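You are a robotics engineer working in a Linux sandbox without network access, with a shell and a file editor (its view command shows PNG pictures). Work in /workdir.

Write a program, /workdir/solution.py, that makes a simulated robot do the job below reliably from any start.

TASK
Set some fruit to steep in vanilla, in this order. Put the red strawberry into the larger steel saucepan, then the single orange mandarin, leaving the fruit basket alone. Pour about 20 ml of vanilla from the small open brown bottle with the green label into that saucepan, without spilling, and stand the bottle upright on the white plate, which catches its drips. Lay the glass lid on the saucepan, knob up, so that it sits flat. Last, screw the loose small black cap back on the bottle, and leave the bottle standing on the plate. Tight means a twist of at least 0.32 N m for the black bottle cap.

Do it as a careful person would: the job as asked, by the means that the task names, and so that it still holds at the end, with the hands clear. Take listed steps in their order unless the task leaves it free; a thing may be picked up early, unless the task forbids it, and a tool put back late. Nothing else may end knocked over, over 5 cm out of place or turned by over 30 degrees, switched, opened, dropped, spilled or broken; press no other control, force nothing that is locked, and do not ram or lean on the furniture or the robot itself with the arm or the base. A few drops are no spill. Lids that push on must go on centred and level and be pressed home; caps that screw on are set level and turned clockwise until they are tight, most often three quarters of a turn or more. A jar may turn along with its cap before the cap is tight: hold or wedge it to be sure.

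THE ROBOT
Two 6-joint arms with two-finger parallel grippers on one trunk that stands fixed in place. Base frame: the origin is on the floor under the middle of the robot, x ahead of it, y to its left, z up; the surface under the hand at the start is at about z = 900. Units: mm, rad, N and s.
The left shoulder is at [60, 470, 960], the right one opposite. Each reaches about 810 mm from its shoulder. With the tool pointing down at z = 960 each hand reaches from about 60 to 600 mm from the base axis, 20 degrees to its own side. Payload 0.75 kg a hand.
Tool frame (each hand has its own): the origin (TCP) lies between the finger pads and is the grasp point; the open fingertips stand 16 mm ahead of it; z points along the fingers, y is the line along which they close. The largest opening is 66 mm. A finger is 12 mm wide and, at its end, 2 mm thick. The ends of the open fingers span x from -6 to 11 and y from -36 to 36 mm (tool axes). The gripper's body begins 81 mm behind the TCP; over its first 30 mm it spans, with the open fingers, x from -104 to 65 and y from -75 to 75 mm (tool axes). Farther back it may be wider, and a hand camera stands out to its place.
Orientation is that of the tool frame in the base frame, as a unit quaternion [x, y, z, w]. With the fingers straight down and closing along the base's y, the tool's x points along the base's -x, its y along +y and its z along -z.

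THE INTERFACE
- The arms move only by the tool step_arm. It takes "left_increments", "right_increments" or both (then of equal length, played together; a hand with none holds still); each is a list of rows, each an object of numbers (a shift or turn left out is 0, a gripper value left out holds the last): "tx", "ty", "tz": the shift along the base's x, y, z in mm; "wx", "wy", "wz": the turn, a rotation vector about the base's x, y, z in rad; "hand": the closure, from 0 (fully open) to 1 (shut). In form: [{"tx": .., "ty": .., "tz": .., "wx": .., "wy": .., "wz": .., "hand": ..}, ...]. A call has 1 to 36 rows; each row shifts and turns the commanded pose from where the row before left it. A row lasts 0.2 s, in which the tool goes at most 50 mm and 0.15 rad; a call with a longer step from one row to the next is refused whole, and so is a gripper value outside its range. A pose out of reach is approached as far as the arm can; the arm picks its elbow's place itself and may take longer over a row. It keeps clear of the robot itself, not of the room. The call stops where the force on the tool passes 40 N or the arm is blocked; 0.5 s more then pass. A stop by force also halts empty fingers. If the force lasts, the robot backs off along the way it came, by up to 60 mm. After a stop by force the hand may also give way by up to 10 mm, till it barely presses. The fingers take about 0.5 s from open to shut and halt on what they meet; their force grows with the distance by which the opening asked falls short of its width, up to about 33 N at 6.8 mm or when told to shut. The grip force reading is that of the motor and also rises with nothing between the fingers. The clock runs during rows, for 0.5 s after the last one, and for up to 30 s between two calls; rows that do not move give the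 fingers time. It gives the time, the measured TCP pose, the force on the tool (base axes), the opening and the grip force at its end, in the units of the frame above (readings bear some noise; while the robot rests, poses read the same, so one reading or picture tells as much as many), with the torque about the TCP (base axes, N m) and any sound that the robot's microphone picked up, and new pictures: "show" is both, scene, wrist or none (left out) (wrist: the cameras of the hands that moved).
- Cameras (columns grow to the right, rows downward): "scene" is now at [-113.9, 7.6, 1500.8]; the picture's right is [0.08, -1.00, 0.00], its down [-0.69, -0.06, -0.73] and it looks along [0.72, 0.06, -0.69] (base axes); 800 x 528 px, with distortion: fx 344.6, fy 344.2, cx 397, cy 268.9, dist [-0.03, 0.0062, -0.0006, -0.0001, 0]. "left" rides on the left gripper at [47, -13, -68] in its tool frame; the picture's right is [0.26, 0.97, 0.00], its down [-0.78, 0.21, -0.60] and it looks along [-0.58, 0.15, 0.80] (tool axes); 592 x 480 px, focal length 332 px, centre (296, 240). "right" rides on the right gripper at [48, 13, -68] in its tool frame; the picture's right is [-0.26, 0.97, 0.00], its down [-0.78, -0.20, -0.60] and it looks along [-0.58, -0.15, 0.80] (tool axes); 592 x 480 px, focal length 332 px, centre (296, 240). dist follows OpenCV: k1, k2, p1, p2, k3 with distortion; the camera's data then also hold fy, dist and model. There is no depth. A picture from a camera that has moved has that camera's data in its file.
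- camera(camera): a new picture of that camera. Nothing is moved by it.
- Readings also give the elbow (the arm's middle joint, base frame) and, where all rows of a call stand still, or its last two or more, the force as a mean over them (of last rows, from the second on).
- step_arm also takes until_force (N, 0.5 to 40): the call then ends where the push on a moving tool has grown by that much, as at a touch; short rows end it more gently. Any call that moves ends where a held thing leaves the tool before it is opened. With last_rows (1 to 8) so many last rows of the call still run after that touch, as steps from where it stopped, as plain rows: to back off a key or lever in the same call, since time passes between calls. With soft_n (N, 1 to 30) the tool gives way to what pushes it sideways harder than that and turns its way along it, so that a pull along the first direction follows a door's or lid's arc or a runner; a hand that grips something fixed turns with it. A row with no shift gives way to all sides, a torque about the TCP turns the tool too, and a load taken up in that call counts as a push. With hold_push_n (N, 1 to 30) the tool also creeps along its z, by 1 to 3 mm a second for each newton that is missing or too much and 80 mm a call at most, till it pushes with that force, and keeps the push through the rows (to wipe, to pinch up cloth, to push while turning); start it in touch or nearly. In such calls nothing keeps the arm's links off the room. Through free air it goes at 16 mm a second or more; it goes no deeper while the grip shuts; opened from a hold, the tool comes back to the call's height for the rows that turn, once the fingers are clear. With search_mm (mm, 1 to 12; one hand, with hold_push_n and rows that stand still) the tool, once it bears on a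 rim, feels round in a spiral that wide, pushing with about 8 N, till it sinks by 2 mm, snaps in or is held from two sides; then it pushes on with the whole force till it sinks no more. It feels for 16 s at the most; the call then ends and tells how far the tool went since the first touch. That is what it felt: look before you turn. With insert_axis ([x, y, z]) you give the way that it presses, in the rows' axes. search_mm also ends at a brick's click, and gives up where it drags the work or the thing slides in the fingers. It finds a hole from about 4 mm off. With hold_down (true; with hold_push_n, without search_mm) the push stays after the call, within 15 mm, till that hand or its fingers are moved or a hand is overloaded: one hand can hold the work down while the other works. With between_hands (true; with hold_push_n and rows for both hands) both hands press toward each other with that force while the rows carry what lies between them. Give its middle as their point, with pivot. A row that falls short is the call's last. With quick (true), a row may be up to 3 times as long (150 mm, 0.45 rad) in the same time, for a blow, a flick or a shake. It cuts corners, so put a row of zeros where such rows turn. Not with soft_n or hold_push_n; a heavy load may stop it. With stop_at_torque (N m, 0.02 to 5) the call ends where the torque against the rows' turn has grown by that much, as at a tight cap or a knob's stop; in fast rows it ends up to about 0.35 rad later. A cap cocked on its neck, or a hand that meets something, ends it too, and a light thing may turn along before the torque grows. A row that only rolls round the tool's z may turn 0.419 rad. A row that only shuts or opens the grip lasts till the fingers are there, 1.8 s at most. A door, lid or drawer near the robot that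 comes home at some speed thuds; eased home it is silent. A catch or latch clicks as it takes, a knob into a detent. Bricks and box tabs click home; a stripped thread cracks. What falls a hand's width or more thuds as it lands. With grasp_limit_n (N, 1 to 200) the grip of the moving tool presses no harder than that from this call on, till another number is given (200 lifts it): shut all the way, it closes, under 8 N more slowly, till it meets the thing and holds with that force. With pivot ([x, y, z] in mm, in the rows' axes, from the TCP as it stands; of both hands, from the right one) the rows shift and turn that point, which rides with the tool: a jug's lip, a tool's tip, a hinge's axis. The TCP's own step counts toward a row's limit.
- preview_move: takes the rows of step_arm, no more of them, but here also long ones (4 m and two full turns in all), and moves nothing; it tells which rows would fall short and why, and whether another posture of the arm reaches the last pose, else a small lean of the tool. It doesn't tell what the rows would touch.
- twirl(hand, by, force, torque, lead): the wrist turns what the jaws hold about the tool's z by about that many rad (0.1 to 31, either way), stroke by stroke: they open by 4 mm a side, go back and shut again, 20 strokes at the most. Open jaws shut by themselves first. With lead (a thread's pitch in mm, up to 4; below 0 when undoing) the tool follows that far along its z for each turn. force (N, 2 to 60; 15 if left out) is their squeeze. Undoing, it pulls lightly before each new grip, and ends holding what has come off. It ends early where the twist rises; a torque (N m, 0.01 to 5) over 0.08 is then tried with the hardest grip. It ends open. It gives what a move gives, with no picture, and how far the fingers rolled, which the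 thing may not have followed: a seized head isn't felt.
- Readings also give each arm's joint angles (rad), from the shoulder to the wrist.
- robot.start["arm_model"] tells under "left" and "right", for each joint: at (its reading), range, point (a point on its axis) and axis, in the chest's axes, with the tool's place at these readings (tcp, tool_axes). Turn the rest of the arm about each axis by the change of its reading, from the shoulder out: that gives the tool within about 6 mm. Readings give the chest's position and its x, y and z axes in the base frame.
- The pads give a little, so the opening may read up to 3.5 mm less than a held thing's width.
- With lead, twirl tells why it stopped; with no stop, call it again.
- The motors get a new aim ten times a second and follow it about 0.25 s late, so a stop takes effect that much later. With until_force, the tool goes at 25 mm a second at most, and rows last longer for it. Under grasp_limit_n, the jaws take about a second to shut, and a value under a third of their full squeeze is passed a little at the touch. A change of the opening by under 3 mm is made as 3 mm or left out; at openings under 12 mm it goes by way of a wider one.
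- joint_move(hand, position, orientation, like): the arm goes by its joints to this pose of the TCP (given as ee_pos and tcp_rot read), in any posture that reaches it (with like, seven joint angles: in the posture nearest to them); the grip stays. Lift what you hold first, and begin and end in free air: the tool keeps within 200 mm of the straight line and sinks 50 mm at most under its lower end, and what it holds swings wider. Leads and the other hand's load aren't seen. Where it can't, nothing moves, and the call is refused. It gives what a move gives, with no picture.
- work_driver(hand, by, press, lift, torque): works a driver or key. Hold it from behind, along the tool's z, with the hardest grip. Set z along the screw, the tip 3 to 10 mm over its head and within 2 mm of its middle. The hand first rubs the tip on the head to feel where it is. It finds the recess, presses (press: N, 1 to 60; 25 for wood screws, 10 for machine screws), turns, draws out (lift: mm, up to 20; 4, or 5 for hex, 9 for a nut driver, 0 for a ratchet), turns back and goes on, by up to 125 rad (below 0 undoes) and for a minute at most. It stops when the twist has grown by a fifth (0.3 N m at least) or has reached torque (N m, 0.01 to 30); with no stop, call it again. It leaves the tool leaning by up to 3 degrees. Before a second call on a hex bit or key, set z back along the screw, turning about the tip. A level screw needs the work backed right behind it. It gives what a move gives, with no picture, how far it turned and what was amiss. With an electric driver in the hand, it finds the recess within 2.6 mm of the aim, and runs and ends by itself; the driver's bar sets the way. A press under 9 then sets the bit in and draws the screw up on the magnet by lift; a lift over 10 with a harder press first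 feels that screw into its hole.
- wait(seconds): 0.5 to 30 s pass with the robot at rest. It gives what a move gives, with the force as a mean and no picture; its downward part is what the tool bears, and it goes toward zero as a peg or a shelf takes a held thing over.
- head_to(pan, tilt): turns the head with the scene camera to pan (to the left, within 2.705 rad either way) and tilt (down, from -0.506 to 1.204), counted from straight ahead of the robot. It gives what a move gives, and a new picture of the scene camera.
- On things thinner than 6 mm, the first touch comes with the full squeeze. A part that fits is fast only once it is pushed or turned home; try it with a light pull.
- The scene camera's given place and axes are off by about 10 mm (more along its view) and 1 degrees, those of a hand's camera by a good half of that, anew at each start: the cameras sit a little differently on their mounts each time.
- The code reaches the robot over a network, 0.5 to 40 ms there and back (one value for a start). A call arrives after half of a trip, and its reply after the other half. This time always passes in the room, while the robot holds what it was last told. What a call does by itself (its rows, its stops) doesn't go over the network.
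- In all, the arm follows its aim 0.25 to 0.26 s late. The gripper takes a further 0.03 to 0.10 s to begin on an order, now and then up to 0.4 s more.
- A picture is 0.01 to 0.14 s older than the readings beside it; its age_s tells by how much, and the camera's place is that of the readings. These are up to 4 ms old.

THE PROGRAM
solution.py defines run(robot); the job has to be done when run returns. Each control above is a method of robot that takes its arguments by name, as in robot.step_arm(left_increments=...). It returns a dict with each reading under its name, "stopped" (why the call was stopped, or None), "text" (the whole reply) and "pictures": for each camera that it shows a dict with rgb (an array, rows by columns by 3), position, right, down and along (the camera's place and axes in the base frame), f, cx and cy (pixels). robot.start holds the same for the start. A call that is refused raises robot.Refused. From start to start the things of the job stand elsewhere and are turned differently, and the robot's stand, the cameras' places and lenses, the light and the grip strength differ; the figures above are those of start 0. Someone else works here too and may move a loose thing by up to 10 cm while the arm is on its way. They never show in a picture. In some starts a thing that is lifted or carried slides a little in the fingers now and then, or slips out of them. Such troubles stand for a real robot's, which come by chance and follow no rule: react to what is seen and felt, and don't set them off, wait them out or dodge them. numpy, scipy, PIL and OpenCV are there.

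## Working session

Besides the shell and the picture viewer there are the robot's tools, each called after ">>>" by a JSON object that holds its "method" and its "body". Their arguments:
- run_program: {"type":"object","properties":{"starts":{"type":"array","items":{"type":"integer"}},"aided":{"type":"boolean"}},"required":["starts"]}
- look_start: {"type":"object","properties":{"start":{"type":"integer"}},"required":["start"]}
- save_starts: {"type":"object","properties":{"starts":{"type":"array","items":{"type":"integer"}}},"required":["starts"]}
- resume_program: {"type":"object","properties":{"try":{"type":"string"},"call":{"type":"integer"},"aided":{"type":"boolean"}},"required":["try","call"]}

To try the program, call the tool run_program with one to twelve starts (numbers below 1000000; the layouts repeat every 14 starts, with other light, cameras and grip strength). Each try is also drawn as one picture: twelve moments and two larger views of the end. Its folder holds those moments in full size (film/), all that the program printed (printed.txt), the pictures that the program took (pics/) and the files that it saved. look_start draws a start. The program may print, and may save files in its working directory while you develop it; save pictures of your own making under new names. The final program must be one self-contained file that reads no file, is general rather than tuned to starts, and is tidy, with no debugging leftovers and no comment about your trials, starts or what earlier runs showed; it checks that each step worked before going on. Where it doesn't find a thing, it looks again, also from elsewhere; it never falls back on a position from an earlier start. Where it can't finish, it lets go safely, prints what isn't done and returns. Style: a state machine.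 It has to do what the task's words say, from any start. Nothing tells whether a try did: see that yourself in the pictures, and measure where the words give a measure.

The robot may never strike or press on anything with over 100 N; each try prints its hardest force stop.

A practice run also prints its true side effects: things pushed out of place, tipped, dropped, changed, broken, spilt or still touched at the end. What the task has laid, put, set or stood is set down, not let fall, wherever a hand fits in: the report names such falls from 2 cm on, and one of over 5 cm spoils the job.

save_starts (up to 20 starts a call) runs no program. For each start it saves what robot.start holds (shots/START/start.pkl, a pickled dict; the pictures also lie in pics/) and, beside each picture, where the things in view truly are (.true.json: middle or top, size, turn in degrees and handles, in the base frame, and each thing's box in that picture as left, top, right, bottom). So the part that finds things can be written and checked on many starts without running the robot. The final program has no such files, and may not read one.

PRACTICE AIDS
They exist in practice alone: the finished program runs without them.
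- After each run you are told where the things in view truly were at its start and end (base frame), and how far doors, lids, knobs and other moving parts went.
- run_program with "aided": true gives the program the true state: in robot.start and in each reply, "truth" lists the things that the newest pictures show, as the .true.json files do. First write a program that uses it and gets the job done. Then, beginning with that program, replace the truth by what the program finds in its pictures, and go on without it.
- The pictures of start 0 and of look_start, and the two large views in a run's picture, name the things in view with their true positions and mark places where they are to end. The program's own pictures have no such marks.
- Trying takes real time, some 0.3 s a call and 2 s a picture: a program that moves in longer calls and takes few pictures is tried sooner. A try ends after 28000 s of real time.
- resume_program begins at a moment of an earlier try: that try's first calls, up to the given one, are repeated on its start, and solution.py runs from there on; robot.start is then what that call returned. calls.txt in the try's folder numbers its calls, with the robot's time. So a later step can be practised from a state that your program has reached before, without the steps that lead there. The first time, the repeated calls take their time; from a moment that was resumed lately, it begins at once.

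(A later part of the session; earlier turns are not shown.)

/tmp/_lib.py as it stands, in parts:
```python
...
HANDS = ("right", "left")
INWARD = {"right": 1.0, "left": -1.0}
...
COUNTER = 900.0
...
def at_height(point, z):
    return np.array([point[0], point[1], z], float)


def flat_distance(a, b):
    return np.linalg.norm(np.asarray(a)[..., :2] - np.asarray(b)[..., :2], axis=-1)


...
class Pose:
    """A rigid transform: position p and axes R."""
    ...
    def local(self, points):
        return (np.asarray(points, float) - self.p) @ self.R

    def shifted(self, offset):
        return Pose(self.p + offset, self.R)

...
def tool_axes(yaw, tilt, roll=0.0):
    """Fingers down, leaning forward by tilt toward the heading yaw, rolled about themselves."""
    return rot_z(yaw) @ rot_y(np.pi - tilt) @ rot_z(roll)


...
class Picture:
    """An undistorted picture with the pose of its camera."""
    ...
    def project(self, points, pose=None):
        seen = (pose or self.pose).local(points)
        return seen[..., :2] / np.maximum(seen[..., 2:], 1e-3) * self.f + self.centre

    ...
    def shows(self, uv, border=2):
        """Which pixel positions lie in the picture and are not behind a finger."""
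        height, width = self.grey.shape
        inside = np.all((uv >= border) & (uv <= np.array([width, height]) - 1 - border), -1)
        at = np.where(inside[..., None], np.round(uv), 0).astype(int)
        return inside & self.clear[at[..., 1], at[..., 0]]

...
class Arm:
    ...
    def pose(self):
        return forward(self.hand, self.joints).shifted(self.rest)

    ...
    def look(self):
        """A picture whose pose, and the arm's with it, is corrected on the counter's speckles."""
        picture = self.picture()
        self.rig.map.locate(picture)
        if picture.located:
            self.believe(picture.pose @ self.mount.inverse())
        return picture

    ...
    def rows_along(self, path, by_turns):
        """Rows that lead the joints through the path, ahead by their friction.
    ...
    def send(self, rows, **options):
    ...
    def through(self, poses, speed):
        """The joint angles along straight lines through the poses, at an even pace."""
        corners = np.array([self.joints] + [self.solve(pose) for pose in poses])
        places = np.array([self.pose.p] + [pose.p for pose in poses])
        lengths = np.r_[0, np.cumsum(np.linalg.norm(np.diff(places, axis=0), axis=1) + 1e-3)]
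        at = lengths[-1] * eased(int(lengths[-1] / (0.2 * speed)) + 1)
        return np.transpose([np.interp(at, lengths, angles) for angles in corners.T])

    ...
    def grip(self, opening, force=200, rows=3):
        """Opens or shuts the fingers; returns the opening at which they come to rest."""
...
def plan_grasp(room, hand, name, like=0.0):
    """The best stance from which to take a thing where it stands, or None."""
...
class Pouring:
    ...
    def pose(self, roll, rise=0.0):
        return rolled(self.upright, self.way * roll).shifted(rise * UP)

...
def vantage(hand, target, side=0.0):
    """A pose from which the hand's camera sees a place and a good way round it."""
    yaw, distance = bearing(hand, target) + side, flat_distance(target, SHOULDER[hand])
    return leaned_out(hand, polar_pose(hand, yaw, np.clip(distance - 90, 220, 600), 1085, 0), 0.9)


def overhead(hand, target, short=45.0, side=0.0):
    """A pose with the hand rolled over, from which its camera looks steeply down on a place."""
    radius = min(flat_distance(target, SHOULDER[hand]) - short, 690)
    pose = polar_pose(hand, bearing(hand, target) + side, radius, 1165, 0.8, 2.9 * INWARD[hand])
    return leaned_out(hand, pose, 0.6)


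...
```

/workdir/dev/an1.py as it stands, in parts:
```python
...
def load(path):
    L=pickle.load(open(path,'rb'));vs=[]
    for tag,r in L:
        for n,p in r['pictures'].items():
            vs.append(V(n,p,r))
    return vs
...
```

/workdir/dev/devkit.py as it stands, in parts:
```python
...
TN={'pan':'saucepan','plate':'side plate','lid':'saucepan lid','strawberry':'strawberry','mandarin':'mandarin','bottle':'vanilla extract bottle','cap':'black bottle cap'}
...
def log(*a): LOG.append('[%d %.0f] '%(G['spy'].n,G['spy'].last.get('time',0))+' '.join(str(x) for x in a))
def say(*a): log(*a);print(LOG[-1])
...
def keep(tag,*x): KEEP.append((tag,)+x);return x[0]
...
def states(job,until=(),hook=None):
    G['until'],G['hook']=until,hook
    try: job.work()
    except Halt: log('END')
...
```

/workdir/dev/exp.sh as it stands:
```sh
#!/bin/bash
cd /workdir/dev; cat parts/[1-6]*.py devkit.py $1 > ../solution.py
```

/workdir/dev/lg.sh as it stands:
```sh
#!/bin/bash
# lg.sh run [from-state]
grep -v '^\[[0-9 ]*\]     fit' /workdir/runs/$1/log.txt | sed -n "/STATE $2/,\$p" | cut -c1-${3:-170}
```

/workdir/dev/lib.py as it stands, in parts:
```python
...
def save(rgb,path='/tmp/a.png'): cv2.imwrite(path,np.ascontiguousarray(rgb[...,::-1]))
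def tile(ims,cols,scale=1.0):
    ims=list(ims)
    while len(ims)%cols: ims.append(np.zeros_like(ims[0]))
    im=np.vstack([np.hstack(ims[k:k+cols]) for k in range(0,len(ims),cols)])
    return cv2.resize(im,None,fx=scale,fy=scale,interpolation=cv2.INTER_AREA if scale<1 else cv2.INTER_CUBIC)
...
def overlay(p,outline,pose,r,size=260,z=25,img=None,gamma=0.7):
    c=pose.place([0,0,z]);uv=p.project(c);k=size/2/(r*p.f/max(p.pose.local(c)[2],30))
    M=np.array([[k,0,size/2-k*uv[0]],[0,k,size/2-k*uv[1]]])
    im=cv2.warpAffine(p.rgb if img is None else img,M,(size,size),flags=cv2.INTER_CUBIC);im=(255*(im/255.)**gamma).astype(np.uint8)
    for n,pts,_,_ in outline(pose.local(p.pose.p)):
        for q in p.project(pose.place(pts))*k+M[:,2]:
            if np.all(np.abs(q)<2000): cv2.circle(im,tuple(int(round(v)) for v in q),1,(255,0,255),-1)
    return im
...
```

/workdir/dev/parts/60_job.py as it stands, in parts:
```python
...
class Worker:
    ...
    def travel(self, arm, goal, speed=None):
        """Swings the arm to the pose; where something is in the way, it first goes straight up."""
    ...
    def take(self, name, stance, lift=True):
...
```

```bash
cd /workdir/dev; ./lg.sh 042_start17 take_cap 200 | grep -v "fit \|settled" | head -70; echo; grep -B8 -A12 "heard: thud" ../runs/042_start26/log.txt | cut -c1-200
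```

```text
[253 373] STATE take_cap
[256 384]   sight cap [393.9 -65.7 906. ] truth ([395.0, -62.0, 914.0], 0) [1675]
[259 390]   align cap True [-0.8 -1.1 -0.9] [-0.1  0.1 -0. ] 1.00 1.00 ([395.0, -62.0, 914.0], 0)
[262 393]   align cap True [ 0.1  0.2 -0.1] [ 0.  0. -0.] 1.00 1.00 ([395.0, -62.0, 914.0], 0)
[265 399]   took cap right w26.2 tilt 0 [-1.4 -0.5 -3.3] [-0.3  0.1  0.1]
[267 401]   hold cap w26.2 [-0.  -0.2 -0.8] [ 0.  -0.1  0. ] 0.81 0.59 True ([394.0, -63.0, 962.0], 1)
[267 401] STATE hold_bottle
[270 410]   sight plate [393.5 -14.4 900. ] truth ([395.0, -10.0, 910.0], 0) [1351]
[272 412]   sight bottle [364.2  12.1 906. ] truth ([366.0, 16.0, 968.0], 0) [1384]
[274 417]   align bottle False [-0.8  3.8 -5. ] [0.4 1.  0.6] 1.01 0.63 ([366.0, 16.0, 968.0], 0)
[278 421]   align bottle False [0.7 0.8 0.8] [ 0.1 -0.2  0.1] 0.98 0.70 ([366.0, 16.0, 968.0], 0)
[280 424]   took bottle left w47.5 tilt 75 [0.3 1.5 0.3] [-0.2 -0.2  0.7]
[281 424]   hold bottle w47.5 [ 0.5  0.7 -0.1] [-0.1  0.1  0.4] 0.80 0.57 False ([366.0, 15.0, 968.0], 0)
[281 424] STATE seat_cap
[284 429]   shifted [371.4 -45.9 905.5] [371.  -45.1 907.5]
[285 433] STOP stopped in row 15 (right hand): the held thing left the tool; the commanded pose is now the mea spans [506, 517]
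[285 433] heard: thud
[285 433] TROUBLE seat_cap the right arm was stopped: stopped in row 15 (right hand): the held thing left the tool; the commanded pose is now the measured one
[285 433] STATE recover
[291 443]   shifted [393.3 -13.8 906.7] [393.5 -14.4 906. ]
[293 446] STATE take_cap
[296 455]   sight cap None truth ([411.0, -319.0, 908.0], 0) [1325]
[298 462]   sight cap [291.1 -64.6 900. ] truth ([411.0, -319.0, 908.0], 0) [1719]
[303 474]   align cap True [-2.8 -4.1  0.2] [-0. -0.  0.] 0.17 1.00 ([411.0, -319.0, 908.0], 0)
[303 474] TROUBLE take_cap the cap is not where it was
[303 474] STATE recover
[306 480] STATE take_cap
[308 485]   sight cap [242.8 -19.9 900. ] truth ([411.0, -319.0, 908.0], 0) [1195]
[311 488]   align cap True [-1.7 -8.5 -0.3] [-0.1 -0.   0. ] 0.22 1.00 ([411.0, -319.0, 908.0], 0)
[311 488] TROUBLE take_cap the cap is not where it was
[311 488] STATE recover
[314 494] STATE take_cap
[316 495]   sight cap None truth ([411.0, -319.0, 908.0], 0) [951]
[318 502]   sight cap None truth ([411.0, -319.0, 908.0], 0) [1268]
[320 509]   sight cap None truth ([411.0, -319.0, 908.0], 0) [174]
[322 515]   sight cap None truth ([411.0, -319.0, 908.0], 0) [844]
[347 561]   sight cap None truth ([411.0, -319.0, 908.0], 0) [2543, 2626]
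[347 561] TROUBLE take_cap the cap is nowhere to be seen
[347 561] STATE recover
[349 565] STATE take_cap
[352 574]   sight cap [303.9  54.7 900. ] truth ([411.0, -319.0, 908.0], 0) [1059]
[356 582]   align cap True [10.   4.5 -0. ] [ 0.1 -0.1 -0. ] 0.20 1.00 ([411.0, -319.0, 908.0], 0)
[356 582] TROUBLE take_cap the cap is not where it was
[356 582] STATE recover
[359 588] STATE take_cap
[361 589]   sight cap None truth ([411.0, -319.0, 908.0], 0) [1258]
[363 596]   sight cap [291.7  45.8 900. ] truth ([411.0, -319.0, 908.0], 0) [1491]
[367 608]   align cap True [ 7.7 -1.2 -0.1] [-0.  -0.1 -0. ] 0.15 1.00 ([411.0, -319.0, 908.0], 0)
[367 608] TROUBLE take_cap the cap is not where it was
[367 608] STATE recover
[370 613] STATE take_cap
[373 621]   sight cap None truth ([411.0, -319.0, 908.0], 0) [1183]
[375 628]   sight cap [268.6  49.9 900. ] truth ([411.0, -319.0, 908.0], 0) [1542]
[379 638]   align cap True [-1.2  2.2  0.3] [0.1 0.  0. ] 0.28 1.00 ([411.0, -319.0, 908.0], 0)
[379 638] TROUBLE take_cap the cap is not where it was

[83 142]   sight strawberry [372.9   1.2 906. ] truth ([372.0, 0.0, 928.0], 0) [677]
[86 144]   align strawberry True [ 0.6 -1.3  0. ] [0. 0. 0.] 0.73 1.00 ([372.0, 0.0, 928.0], 0)
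[87 146]   settled left [ 0.9 -0.  -3.5] [0.1 0.  0. ] 0
[89 147]   align strawberry True [1.5 1.2 0. ] [0. 0. 0.] 0.63 1.00 ([372.0, 0.0, 928.0], 0)
[94 152]   settled left [-0.6  0.3 -0.9] [ 0.5 -0.  -0. ] 4
[95 156]   took strawberry left w31.9 tilt 12 [-0.2  0.7 -2.4] [ 0.5 -0.   0. ]
[97 159] STATE lower_fruit
[99 162] STOP stopped in row 9 (left hand): the held thing left the tool; the commanded pose is now the measu spans [505, 572]
[99 162] heard: thud
[99 162] TROUBLE lower_fruit the left arm was stopped: stopped in row 9 (left hand): the held thing left the tool; the commanded pose is now the measured one
[99 162] STATE recover
[101 165] STATE take_fruit
[103 168]     fit strawberry [375.    1.1 906. ] [375.    1.1 906. ] -0.15 0.69
[103 168]     fit strawberry [423.4  -8.4 906. ] [424.5  -9.3 906. ] 1.02 1.00
[103 168]   sight strawberry [424.5  -9.3 906. ] truth ([424.0, -8.0, 922.0], 97) [651]
[107 172]   align strawberry True [-0.4 -0.4  0. ] [0. 0. 0.] 0.86 1.00 ([424.0, -8.0, 922.0], 97)
[108 174]   settled left [1.6 0.5 0.7] [ 0.1 -0.2 -0. ] 0
[110 175]   align strawberry False [ 0.2 -0.2  0. ] [0. 0. 0.] 0.67 1.00 ([424.0, -8.0, 922.0], 97)
[113 178]   settled left [ 0.2  0.7 -0.3] [0.3 0.1 0. ] 3
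[114 182]   took strawberry left w37.0 tilt 24 [-0.8 -0.   0.3] [ 0.2 -0.  -0.1]
[116 184] STATE lower_fruit
```

```bash
cd /workdir/dev; ./lg.sh 042_start17 take_bottle 170 | grep "hold\|STATE\|TROUB\|took" | head -14; sed -n 200,348p parts/40_things.py; cat parts/30_map.py | sed -n 1,60p; ls ../runs/042_start17/pics | wc -l; ls ../runs/042_start17/pics | tail -70 | grep png | tr '\n' ' '
```

```text
[137 229] STATE take_bottle
[149 250]   took bottle right w46.9 tilt 70 [-0.2 -0.3  0.2] [ 0.  -0.2 -0.6]
[151 252]   hold bottle w46.9 [-0.3 -0.4  0.8] [ 0.1  0.1 -0.2] 0.71 0.58 True ([500.0, -158.0, 1008.0], 1)
[151 252] STATE pour
[152 252]   hold bottle w46.9 [-0.1 -0.1  0.1] [ 0. -0. -0.] 0.67 0.58 True ([500.0, -158.0, 1008.0], 1)
[152 252]   hold bottle w46.9 [-0. -0.  0.] [ 0.   0.1 -0. ] 0.70 0.57 True ([500.0, -158.0, 1008.0], 1)
[152 252]   hold bottle w46.9 [17.5  0.5  0.9] [-0.1  5.5  0.2] 0.32 0.46 True ([500.0, -158.0, 1008.0], 1)
[152 252]   hold bottle w46.9 [22.7  0.3  7.9] [-0.1 -0.9  0.1] 0.52 0.48 True ([500.0, -158.0, 1008.0], 1)
[157 261]   hold bottle w46.9 [ 0.1  0.1 -0. ] [-0. -0.  0.] 0.86 0.57 False ([601.0, -27.0, 1092.0], 8)
[208 304] STATE stand_bottle
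[215 319]   hold bottle w46.6 [ 0.1  0.1 -0.2] [ 0.   0.1 -0. ] 0.82 0.58 False ([363.0, 19.0, 989.0], 0)
[220 325] STATE take_lid
[232 344]   took lid left w39.6 tilt 48 [ 1.  -0.   0.2] [ 0.2 -0.2 -0.1]
[234 347]   hold lid w39.6 [ 0.4  0.2 -0.1] [ 0.1 -0.5 -0.1] 0.71 0.73 True ([371.0, 238.0, 976.0], 1)
        seen = []
        for picture, name, points, uv, normals, scale in edges:
            offset, slope = strongest_edges(tone(picture, name), uv, normals, max(2 * reach * slack * scale, reach))
            good = slope > 0.035
            seen.append((picture, points[good], (uv + offset[:, None] * normals)[good], normals[good],
                         np.hypot(0.5, scale * slack)))
        if sum(len(edge[1]) for edge in seen) < 10:
            return guess, 0.0, visible
        step = least_squares(misfit, step, loss="cauchy", max_nfev=8).x
    fitting = np.sum(np.abs(misfit(step)[:-len(step)]) < 1.1)
    return guess.nudged(basis @ step), fitting / sum(len(edge[2]) for edge in edges), visible


def sliding(spread):
    """The basis of a thing that may stand elsewhere on its floor."""
    return spread * np.eye(6)[:, :2]


def about(basis, pivot, origin):
    """A basis of shifts and turns of the pivot, as those of the origin."""
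    return np.vstack([basis[:3] + np.cross(basis[3:].T, origin - pivot).T, basis[3:]])


def blob_guesses(colour, height, area):
    """Places under patches of a colour that have about the right size."""
    def guesses(pictures, floor):
        found = []
        for picture in pictures:
            mask = cv2.morphologyEx((coloured(picture, colour) & picture.clear).astype(np.uint8),
                                    cv2.MORPH_CLOSE, np.ones((7, 7), np.uint8))
            _, _, stats, middles = cv2.connectedComponentsWithStats(mask)
            for pixels, uv in zip(stats[1:, 4], middles[1:]):
                point = picture.on_level(uv, floor + height)
                share = pixels * (picture.pose.local(point)[2] / picture.f) ** 2 / area
                if pixels > 25 and 0.12 < share < 2.5:
                    if colour == "teal":
                        point = point + 18 * unit(at_height(point - picture.pose.p, 0))
                    found.append((abs(np.log(share)), at_height(point, floor)))
        return [point for _, point in sorted(found, key=lambda entry: entry[0])]
    return guesses


def ring_guesses(name, radius, height):
    """Places where the pictures, laid flat at the ring's height, show a circle of its size."""
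    pitch = min(2.5, radius / 9)
    size = ((SEARCH_HIGH - SEARCH_LOW) / pitch).astype(int)
    y, x = np.mgrid[-int(radius / pitch) - 3:int(radius / pitch) + 4,
                    -int(radius / pitch) - 3:int(radius / pitch) + 4].astype(np.float32) + 1e-3
    ring = np.exp(-0.5 * (np.hypot(x, y) - radius / pitch) ** 2)
    ring /= ring.sum()

    def guesses(pictures, floor):
        votes, voters = 0.0, 0.3
        for picture in pictures:
            view = floor + height, SEARCH_LOW, size, pitch
            flat = picture.from_above(tone(picture, name)[0], *view)
            valid = cv2.erode(picture.from_above(picture.clear.astype(np.float32), *view), np.ones((3, 3)))
            rows, columns = np.indices(flat.shape)
            points = np.stack([columns * pitch + SEARCH_LOW[0], rows * pitch + SEARCH_LOW[1],
                               np.full(flat.shape, floor + height)], -1)
            valid = ((valid > 0.99) & (picture.pose.local(points)[..., 2] > 10)).astype(np.float32)
            gy, gx = np.gradient(cv2.GaussianBlur(flat, (0, 0), 0.7))
            weight = valid / (np.hypot(gx, gy) + 0.08)
            votes = votes - sum(cv2.filter2D(g * weight, -1, ring * d / np.hypot(x, y),
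                                             borderType=cv2.BORDER_CONSTANT) for g, d in ((gx, x), (gy, y)))
            voters = voters + cv2.filter2D(valid, -1, ring, borderType=cv2.BORDER_CONSTANT)
        score = (votes / voters).astype(np.float32)
        peaks = np.argwhere((score == cv2.dilate(score, np.ones((15, 15)))) & (score > 0.08))
        peaks = peaks[np.argsort(-score[tuple(peaks.T)])]
        return [at_height(peak[::-1] * pitch + SEARCH_LOW, floor) for peak in peaks]
    return guesses


class Kind:
    """How a thing looks, and the columns (radius, height) that it fills."""

    def __init__(self, guesses, outline, slack, columns, colour=None, share=0.0):
        self.guesses, self.outline, self.slack, self.columns = guesses, outline, slack, columns
        self.colour, self.share = colour, share
        self.middle = np.vstack([edge[1] for edge in outline(np.array([500.0, 0, 500]))])[:, 2].mean()

    def shows_colour(self, picture, pose):
        points = np.vstack([edge[1] for edge in self.outline(pose.local(picture.pose.p))])
        inside = picture.clear & ~picture.hiding(pose.place(points)).clear
        return inside.sum() > 30 and coloured(picture, self.colour)[inside].mean() > self.share

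    def fit(self, pictures, guess, basis):
        """Like fit_outline; the colour of a thing that has one counts for it or against it."""
        pose, support, visible = fit_outline(pictures, self.outline, guess, basis, self.slack)
        if self.colour:
            support += 0.15 if any(self.shows_colour(picture, pose) for picture in pictures) else -0.15
        return pose, support, visible


KINDS = {
    "plate": Kind(ring_guesses("bright", PLATE_RIM, PLATE_HEIGHT), ring_outline(PLATE_RIM, PLATE_HEIGHT),
                  0.6, []),
    "pan": Kind(ring_guesses("bright", PAN_RIM, PAN_HEIGHT), ring_outline(PAN_RIM, PAN_HEIGHT), 0.6,
                [(PAN_RIM, PAN_HEIGHT)]),
    "lid": Kind(ring_guesses("bright", LID_RIM, LID_RIM_HEIGHT), lid_outline, 0.5,
                [(LID_RIM, 16), (60, 30), (KNOB_RADIUS, 58)]),
    "strawberry": Kind(blob_guesses("red", 20, 1250), ball_outline(18.3, 22, 18.5), 1.8, [(22, 44)], "red", 0.4),
    "mandarin": Kind(blob_guesses("orange", 23, 2800), ball_outline(32, 27.5, 22.5), 1.5, [(31, 46)], "orange", 0.4),
    "bottle": Kind(blob_guesses("teal", 34, 1100), bottle_outline, 0.5,
                   [(BOTTLE_RADIUS, 85), (13, BOTTLE_HEIGHT)], "teal", 0.02),
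    "cap": Kind(ring_guesses("dark", CAP_RADIUS + 1, CAP_HEIGHT - 5), cap_outline, 0.4,
                [(CAP_RADIUS, CAP_HEIGHT)]),
}


def find(name, pictures, floor=COUNTER, near=None, within=140, least=0.45):
    """The place of a thing that stands on the floor, or None where the pictures do not show it."""
    kind = KINDS[name]
    tried, best = [], (max(least, 0.45), None)

    def guesses():
        if near is not None:
            yield at_height(near, floor)
        yield from kind.guesses(pictures, floor)
    for guess in guesses():
        if (np.any(guess[:2] < SEARCH_LOW) or np.any(guess[:2] > SEARCH_HIGH)
                or near is not None and flat_distance(guess, near) > within
                or any(flat_distance(guess, other) < 10 for other in tried)):
            continue
        pose, support, visible = kind.fit(pictures, Pose(guess), sliding(6))
        note("fit", name, guess, pose, support, visible)
        if support > 0.75 and visible > 0.14 and near is not None and flat_distance(pose.p, near) < 5:
            return pose.p
        tried.append(pose.p if support > 0.6 else np.zeros(3))
        best = max(best, (support * min(visible / 0.6, 1), pose.p), key=lambda option: option[0])
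        if len(tried) > 4:
            break
    return best[1]


def true_scale(pictures):
    """By how much the pictures' common frame must grow for the steel rings to have their known size."""
    ratios = []
    for name in ("pan", "lid"):
        place = find(name, pictures)
        for picture in pictures if place is not None else ():
            toward = np.r_[unit(picture.pose.p - place), 0, 0, 0]
            pose, support, visible = fit_outline([picture], KINDS[name].outline, Pose(place),
                                                 np.c_[sliding(1.5), 3 * toward])
            if support > 0.6 and visible > 0.75:
                ratios.append((picture.pose.p[2] - pose.p[2]) / (picture.pose.p[2] - COUNTER))
    return np.clip(np.median(ratios), 0.985, 1.015) if ratios else 1.0


# ----------------------------------------------------------------------------------------------
# The speckles of the counter as a map, which tells where a hand camera truly is
# ----------------------------------------------------------------------------------------------

MAP_LOW, MAP_HIGH = np.array([200.0, -800.0]), np.array([950.0, 850.0])
POSE_SPREAD = np.array([5.0, 5.0, 5.0, 0.04, 0.04, 0.04])


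class Speckles:
    """Features of the counter: places, directions, descriptors and how blurred each was seen."""

    def __init__(self, xy=np.zeros((0, 2)), angle=(), look=np.zeros((0, 128), np.float32), blur=()):
        self.xy, self.angle, self.look, self.blur = xy, np.array(angle), look, np.array(blur)

    def __getitem__(self, index):
        return Speckles(self.xy[index], self.angle[index], self.look[index], self.blur[index])

    def __add__(self, other):
        return Speckles(np.r_[self.xy, other.xy], np.r_[self.angle, other.angle],
                        np.r_[self.look, other.look], np.r_[self.blur, other.blur])

    def points(self):
        return np.c_[self.xy, np.full(len(self.xy), COUNTER)]


def pixel_footprint(picture, points):
    """How many mm of the counter one pixel covers at these points, in the worse direction."""
    offset = points - picture.pose.p
    depth = offset @ picture.pose.R[:, 2]
    size = depth / picture.f * np.linalg.norm(offset, axis=-1) / max(picture.pose.p[2] - COUNTER, 1)
    return np.where(depth > 10, size, np.inf)


def find_speckles(picture):
    """SIFT features of the picture laid flat on the counter at 1 mm a pixel."""
    grid = np.mgrid[MAP_LOW[0]:MAP_HIGH[0]:10, MAP_LOW[1]:MAP_HIGH[1]:10, COUNTER:COUNTER + 1]
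    grid = grid.reshape(3, -1).T
    grid = grid[(pixel_footprint(picture, grid) < 2.2) & picture.shows(picture.project(grid))]
    if len(grid) < 15:
        return Speckles()
    low = grid[:, :2].min(0) - 10
    size = (grid[:, :2].max(0) + 10 - low).astype(int)
    fine = picture.from_above(picture.grey, COUNTER, low - 1 / 3, 3 * size, 1 / 3)
    flat = np.log(cv2.resize(fine, tuple(size), interpolation=cv2.INTER_AREA) + 20)
    rows, columns = np.indices(flat.shape)
    points = np.stack([columns + low[0], rows + low[1], np.full(flat.shape, COUNTER)], -1)
    valid = picture.from_above(picture.clear.astype(np.float32), COUNTER, low, size, 1.0) > 0.99
    valid = (valid & (pixel_footprint(picture, points) < 2.2)).astype(np.float32)
    mean = cv2.GaussianBlur(flat * valid, (0, 0), 6) / (cv2.GaussianBlur(valid, (0, 0), 6) + 1e-6)
    detail = cv2.GaussianBlur((flat - mean) * valid, (0, 0), 0.7)
    contrast = 30 / max(1.48 * np.median(np.abs(detail[valid > 0])), 0.02)
    image = np.clip(detail * contrast + 100, 0, 255).astype(np.uint8)
    sift = cv2.SIFT_create(3500, contrastThreshold=0.025, enable_precise_upscale=True)
    keys, looks = sift.detectAndCompute(image, cv2.erode(valid.astype(np.uint8), np.ones((9, 9))))
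    if looks is None:
        return Speckles()
    found = Speckles(np.array([k.pt for k in keys]) + low, [k.angle for k in keys], looks)
    found.blur = pixel_footprint(picture, found.points())
    return found

284
312_left.png 329_right.png 331_right.png 332_scene.png 336_right.png 341_right.png 342_scene.png 344_right.png 349_right.png 351_right.png 353_right.png 356_right.png 358_right.png 360_right.png 362_right.png 364_right.png 366_right.png 368_right.png 372_left.png 374_left.png 376_left.png 378_left.png 380_left.png 382_left.png 388_right.png 389_scene.png 392_left.png 397_left.png 399_left.png 400_scene.png 403_right.png 409_left.png 411_left.png 412_scene.png 415_right.png 
```

```bash
cd /workdir/dev; sed -n 60,175p parts/30_map.py; sed -n 1,85p parts/20_pictures.py
```

```text
def match_speckles(a, b, gate):
    """Index pairs of features that look alike and agree on one distortion of the counter."""
    first, second = [], []
    if len(a.xy) and len(b.xy):
        cells = np.floor(a.xy / 60).astype(int)
        for cell in np.unique(cells, axis=0):
            i = np.flatnonzero(np.all(cells == cell, 1))
            j = np.flatnonzero(np.all(np.abs(b.xy - (cell + 0.5) * 60) < 30 + gate, 1))
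            if len(j) < 2:
                continue
            unlike = 2 * 512.0**2 - 2 * a.look[i] @ b.look[j].T
            unlike[np.abs((a.angle[i, None] - b.angle[j] + 180) % 360 - 180) > 25] = 1e7
            best = j[unlike.argmin(1)]
            elsewhere = flat_distance(b.xy[best, None], b.xy[j]) > 2
            good = unlike.min(1) < np.minimum(0.62 * np.where(elsewhere, unlike, 1e7).min(1), 260**2)
            first.extend(i[good])
            second.extend(best[good])
    first, second = np.array(first, int), np.array(second, int)
    if len(first) >= 12:
        warp, agree = cv2.findHomography(a.xy[first], b.xy[second], cv2.USAC_MAGSAC, 1.0)
        if warp is not None and agree.sum() >= 12:
            return first[agree.ravel() > 0], second[agree.ravel() > 0]
    return first[:0], second[:0]


def counter_jacobian(picture, points):
    """How the counter points that pixels look at move when the camera's pose is nudged."""
    arm = points - picture.pose.p
    moves = np.zeros((len(points), 3, 6))
    moves[:, :, :3] = np.eye(3)
    moves[:, :, 3:] = np.cross(np.eye(3), arm[:, None]).transpose(0, 2, 1)
    return moves[:, :2] - (arm[:, :2] / arm[:, 2:])[:, :, None] * moves[:, 2:]


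class CounterMap:
    def __init__(self, pictures):
        """Adjusts the poses of overlapping pictures till they agree on the counter."""
        guesses = [picture.pose for picture in pictures]
        for gate in (70, 6):
            found = [find_speckles(picture) for picture in pictures]
            pixels = [picture.project(own.points()) for picture, own in zip(pictures, found)]
            links = []
            for a in range(len(pictures)):
                for b in range(a):
                    i, j = match_speckles(found[a], found[b], gate)
                    if len(i):
                        noise = 0.1 + 0.15 * np.hypot(found[a].blur[i], found[b].blur[j])
                        links.append((a, b, pixels[a][i], pixels[b][j], noise))
            self.adjust(pictures, guesses, links)
        self.speckles = Speckles()
        for index, (picture, own, uv) in enumerate(zip(pictures, found, pixels)):
            picture.located = sum(len(link[4]) for link in links if index in link[:2]) > 60
            if picture.located:
                own.xy = picture.on_level(uv)[:, :2]
                self.speckles += own

    @staticmethod
    def adjust(pictures, guesses, links):
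        for tolerance in (100, 100, 20, 8, 3, 2, 2, 2):
            weight = np.tile(POSE_SPREAD**-2, len(pictures))
            normal = np.diag(weight)
            pull = weight * np.concatenate([p.pose.step_to(g) for p, g in zip(pictures, guesses)])
            for a, b, uv_a, uv_b, noise in links:
                at_a, at_b = pictures[a].on_level(uv_a), pictures[b].on_level(uv_b)
                gap = (at_b - at_a)[:, :2] / noise[:, None]
                J = np.concatenate([counter_jacobian(pictures[a], at_a),
                                    -counter_jacobian(pictures[b], at_b)], 2) / noise[:, None, None]
                # Gaps count relative to the cameras' height, or the map would gain by shrinking.
                height = pictures[a].pose.p[2] + pictures[b].pose.p[2] - 2 * COUNTER
                J[:, :, [2, 8]] += gap[:, :, None] / height
                trust = 1 / (1 + (gap**2).sum(1) / tolerance**2)
                index = np.r_[6 * a:6 * a + 6, 6 * b:6 * b + 6]
                normal[np.ix_(index, index)] += np.einsum("n,nij,nik->jk", trust, J, J)
                pull[index] += np.einsum("n,nij,ni->j", trust, J, gap)
            for picture, step in zip(pictures, np.linalg.solve(normal, pull).reshape(-1, 6)):
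                picture.pose = picture.pose.nudged(step)

    def rescale(self, pictures, factor):
        """Grows the map, and the pictures' poses with it, about its middle."""
        middle = at_height(self.speckles.xy.mean(0), COUNTER)
        self.speckles.xy = middle[:2] + factor * (self.speckles.xy - middle[:2])
        for picture in pictures:
            picture.pose = Pose(middle + factor * (picture.pose.p - middle), picture.pose.R)

    def locate(self, picture):
        """Corrects the picture's guessed pose; what it shows for the first time joins the map."""
        guess = picture.pose
        own = find_speckles(picture)
        uv = picture.project(own.points())
        i, j = match_speckles(own, self.speckles, 40)
        if not len(i):
            return
        noise = 0.1 + 0.15 * np.hypot(own.blur[i], self.speckles.blur[j])
        for tolerance in (100, 100, 10, 3, 2, 2):
            points = picture.on_level(uv[i])
            gap = (self.speckles.xy[j] - points[:, :2]) / noise[:, None]
            J = counter_jacobian(picture, points) / noise[:, None, None]
            trust = 1 / (1 + (gap**2).sum(1) / tolerance**2)
            normal = np.diag(POSE_SPREAD**-2) + np.einsum("n,nij,nik->jk", trust, J, J)
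            pull = picture.pose.step_to(guess) / POSE_SPREAD**2 + np.einsum("n,nij,ni->j", trust, J, gap)
            picture.pose = picture.pose.nudged(np.linalg.solve(normal, pull))
        picture.spread = np.sqrt(np.diag(np.linalg.inv(normal)))
        picture.matches = len(i)
        picture.located = (np.sum(trust > 0.4) >= 12 and np.all(picture.spread < POSE_SPREAD / 5)
                           and np.all(np.abs(guess.step_to(picture.pose)) < 4 * POSE_SPREAD))
        if not picture.located:
            picture.pose = guess
        elif np.all(picture.spread < POSE_SPREAD / 40):
            own.xy = picture.on_level(uv)[:, :2]
            self.speckles += own[cKDTree(own.xy[i]).query(own.xy)[0] > 8]


# ----------------------------------------------------------------------------------------------
# Pictures, and where the hand cameras sit on the hands
# ----------------------------------------------------------------------------------------------

NOMINAL_MOUNT = {
    hand: Pose([47.7, 12.65 * s, -67.7], Rotation.from_matrix(np.transpose(
        [[-0.2557 * s, 0.9668, 0.0], [-0.7755, -0.2052 * s, -0.5971], [-0.5772, -0.1526 * s, 0.8022]]
    )).as_matrix()) for hand, s in INWARD.items()}

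# The three outline edges of a finger that its camera sees: back, inner side and tip (tool frame,
# y counted from the half opening), with the number of points probed on each.
FINGER_EDGES = ((np.array([[9.32, 4.09, 10.5], [14.36, 14.95, -14.5]]), 16),
                (np.array([[-3.17, 0.43, 10.5], [-15.85, 3.95, -24.5]]), 22),
                (np.array([[4.1, -0.03, 15.42], [-1.9, -0.03, 15.08]]), 6))
FINGER_CORNERS = np.array([[8.4, 0, 15.6], [8.4, 2.5, 15.6], [-1.6, 0, 15.1], [-1.6, 2.5, 15.1],
                           [19, 6, -38], [19, 24, -38], [-22, 5, -42], [-22, 26, -42],
                           [28, 6, -50], [28, 27, -50], [-30, 8, -62], [-30, 28, -62]])


def sample(image, uv):
    return map_coordinates(image, [uv[..., 1], uv[..., 0]], order=1, mode="nearest")


class Picture:
    """An undistorted picture with the pose of its camera."""

    def __init__(self, data, hand=None, opening=MAX_OPENING):
        self.hand, self.opening = hand, opening
        self.f, self.centre = float(data["f"]), np.array([data["cx"], data["cy"]], float)
        self.K = np.array([[self.f, 0, data["cx"]], [0, self.f, data["cy"]], [0, 0, 1.0]])
        self.rgb = np.ascontiguousarray(data["rgb"], np.uint8)
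        if "dist" in data:
            lens = self.K.copy()
            lens[1, 1] = data.get("fy", self.f)
            self.rgb = cv2.undistort(self.rgb, lens, np.array(data["dist"], float), None, self.K)
        self.grey = cv2.cvtColor(self.rgb, cv2.COLOR_RGB2GRAY).astype(np.float32)
        axes = np.stack([data["right"], data["down"], data["along"]], 1)
        self.pose = Pose(data["position"], Rotation.from_matrix(axes).as_matrix())
        self.clear = np.ones(self.grey.shape, bool)
        self.located, self.tones = False, {}

    def project(self, points, pose=None):
        seen = (pose or self.pose).local(points)
        return seen[..., :2] / np.maximum(seen[..., 2:], 1e-3) * self.f + self.centre

    def rays(self, uv):
        flat = (np.asarray(uv, float) - self.centre) / self.f
        return np.concatenate([flat, np.ones_like(flat[..., :1])], -1) @ self.pose.R.T

    def on_level(self, uv, z=COUNTER):
        rays = self.rays(uv)
        return self.pose.p + rays * (z - self.pose.p[2]) / np.minimum(rays[..., 2:], -1e-3)

    def shows(self, uv, border=2):
        """Which pixel positions lie in the picture and are not behind a finger."""
        height, width = self.grey.shape
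        inside = np.all((uv >= border) & (uv <= np.array([width, height]) - 1 - border), -1)
        at = np.where(inside[..., None], np.round(uv), 0).astype(int)
        return inside & self.clear[at[..., 1], at[..., 0]]

    def mask_fingers(self, mount):
        mask = np.zeros(self.grey.shape, np.uint8)
        for side in (-1, 1):
            corners = (FINGER_CORNERS + [0, self.opening / 2, 0]) * [1, side, 1]
            uv = np.clip(self.project(corners, mount), -4000, 4000).astype(np.int32)
            for part in (uv[:8], uv[4:]):
                cv2.fillConvexPoly(mask, cv2.convexHull(part), 1)
        self.clear = cv2.dilate(mask, np.ones((7, 7), np.uint8)) == 0

    def hiding(self, *clouds):
        """A copy of the picture in which what lies behind these clouds of points counts as not shown."""
        mask = np.zeros(self.grey.shape, np.uint8)
        for points in clouds:
            uv = self.project(points[self.pose.local(points)[:, 2] > 10])
            if len(uv):
                cv2.fillConvexPoly(mask, cv2.convexHull(np.clip(uv, -4000, 4000).astype(np.int32)), 1)
        hidden = copy.copy(self)
        hidden.clear = self.clear & (mask == 0)
        return hidden

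    def from_above(self, image, z, low, size, pitch):
        """The image as seen on the level z: columns along x, rows along y, from the corner low."""
        level = np.array([[pitch, 0, low[0]], [0, pitch, low[1]], [0, 0, z]], float)
        level[:, 2] -= self.pose.p
        return cv2.warpPerspective(image, self.K @ self.pose.R.T @ level, tuple(int(n) for n in size),
```

```bash
cd /workdir/dev; cat > t47.py <<'E'
from lib import *
import json
ims=[]
for f in sorted(glob.glob('/workdir/runs/042_start17/pics/*.png'))[-33:]:
    d=json.load(open(f[:-4]+'.json'));d['rgb']=cv2.imread(f)[...,::-1]
    p=Picture(d)
    c=np.array([410,-322,900.])
    if p.shows(p.project(c),10) and p.pose.local(c)[2]>0 and ('scene' not in f or not any('scene' in n for n,_ in ims)):
        ims.append((f[-13:],overlay(p,lambda e:[],Pose(c),70,300,8)))
print([n for n,_ in ims]);save(tile([i for _,i in ims],5))
E
python t47.py
```

```text
['331_right.png', '332_scene.png', '358_right.png', '360_right.png', '362_right.png', '/376_left.png', '/378_left.png', '/397_left.png', '/409_left.png']
```

View /tmp/a.png

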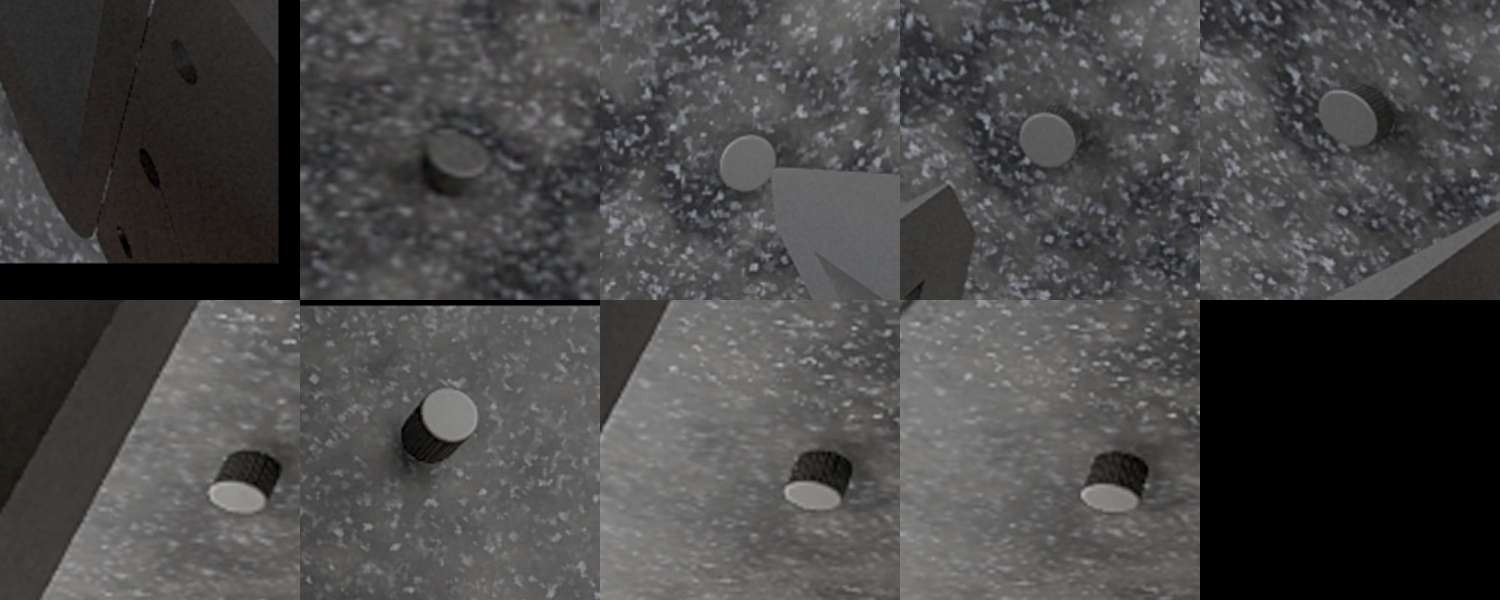

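```bash
cd /workdir/dev
cat > e27.py <<'E'
def body(job,spy):
    states(job,['draw_pan','take_fruit'])
    room=job.room;rng=np.random.default_rng(int(room.places['bottle'][0]))
    job.align=lambda arm,name:(keep('near',arm.look(),spy.truth[TN['cap']]),room.places[name])[1]
    job.check_hold=lambda arm:None
    shift=room.places['cap']-spy.truth[TN['cap']]['centre'];shift[2]=0;G['shift']=shift
    for k in range(7):
        try:
            if k==0: st=min(filter(None,(plan_grasp(room,h,'cap') for h in HANDS)),key=lambda g:g.cost)
            else: st=plan_grasp(room,hand,'cap')
            hand=st.hand;arm=job.arms[hand];job.take('cap',st)
        except (Trouble,AttributeError) as t: say(t);break
        z=[1030,1030,1030,1030,1030,1100,1160][k]
        a=Pose([400,-380*INWARD[hand],z],tool_axes(0.3*INWARD[hand],0.05));b=a.shifted([0,-70*INWARD[hand],0])
        if flat_distance(room.places['bottle'],a.p)<150 or flat_distance(room.places['mandarin'],a.p)<150: a,b=a.shifted([-20,-70*INWARD[hand],0]),b.shifted([-20,-70*INWARD[hand],0])
        job.travel(arm,b)
        rows,_=arm.rows_along(arm.through([a],110),False);rows[1]=dict(rows[1],hand=0.45);arm.load=None
        arm.send(rows+[{}]*3);arm.grip(66);job.travel(arm,vantage(hand,a.p));arm.look()
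        t=spy.truth[TN['cap']];c=at_height(t['centre']+shift,COUNTER);say('drop',z,t['centre'],t['tilt'],t['yaw'])
        if k==0: log(t)
        for pose in (vantage(hand,c+[*rng.uniform(-60,60,2),0]),overhead(hand,c)):
            try: job.travel(arm,pose);keep('cap',arm.look(),spy.truth[TN['cap']],shift)
            except Trouble as e: say(e)
        room.places['cap']=c
E
./exp.sh e27.py
```

```text
(no output)
```

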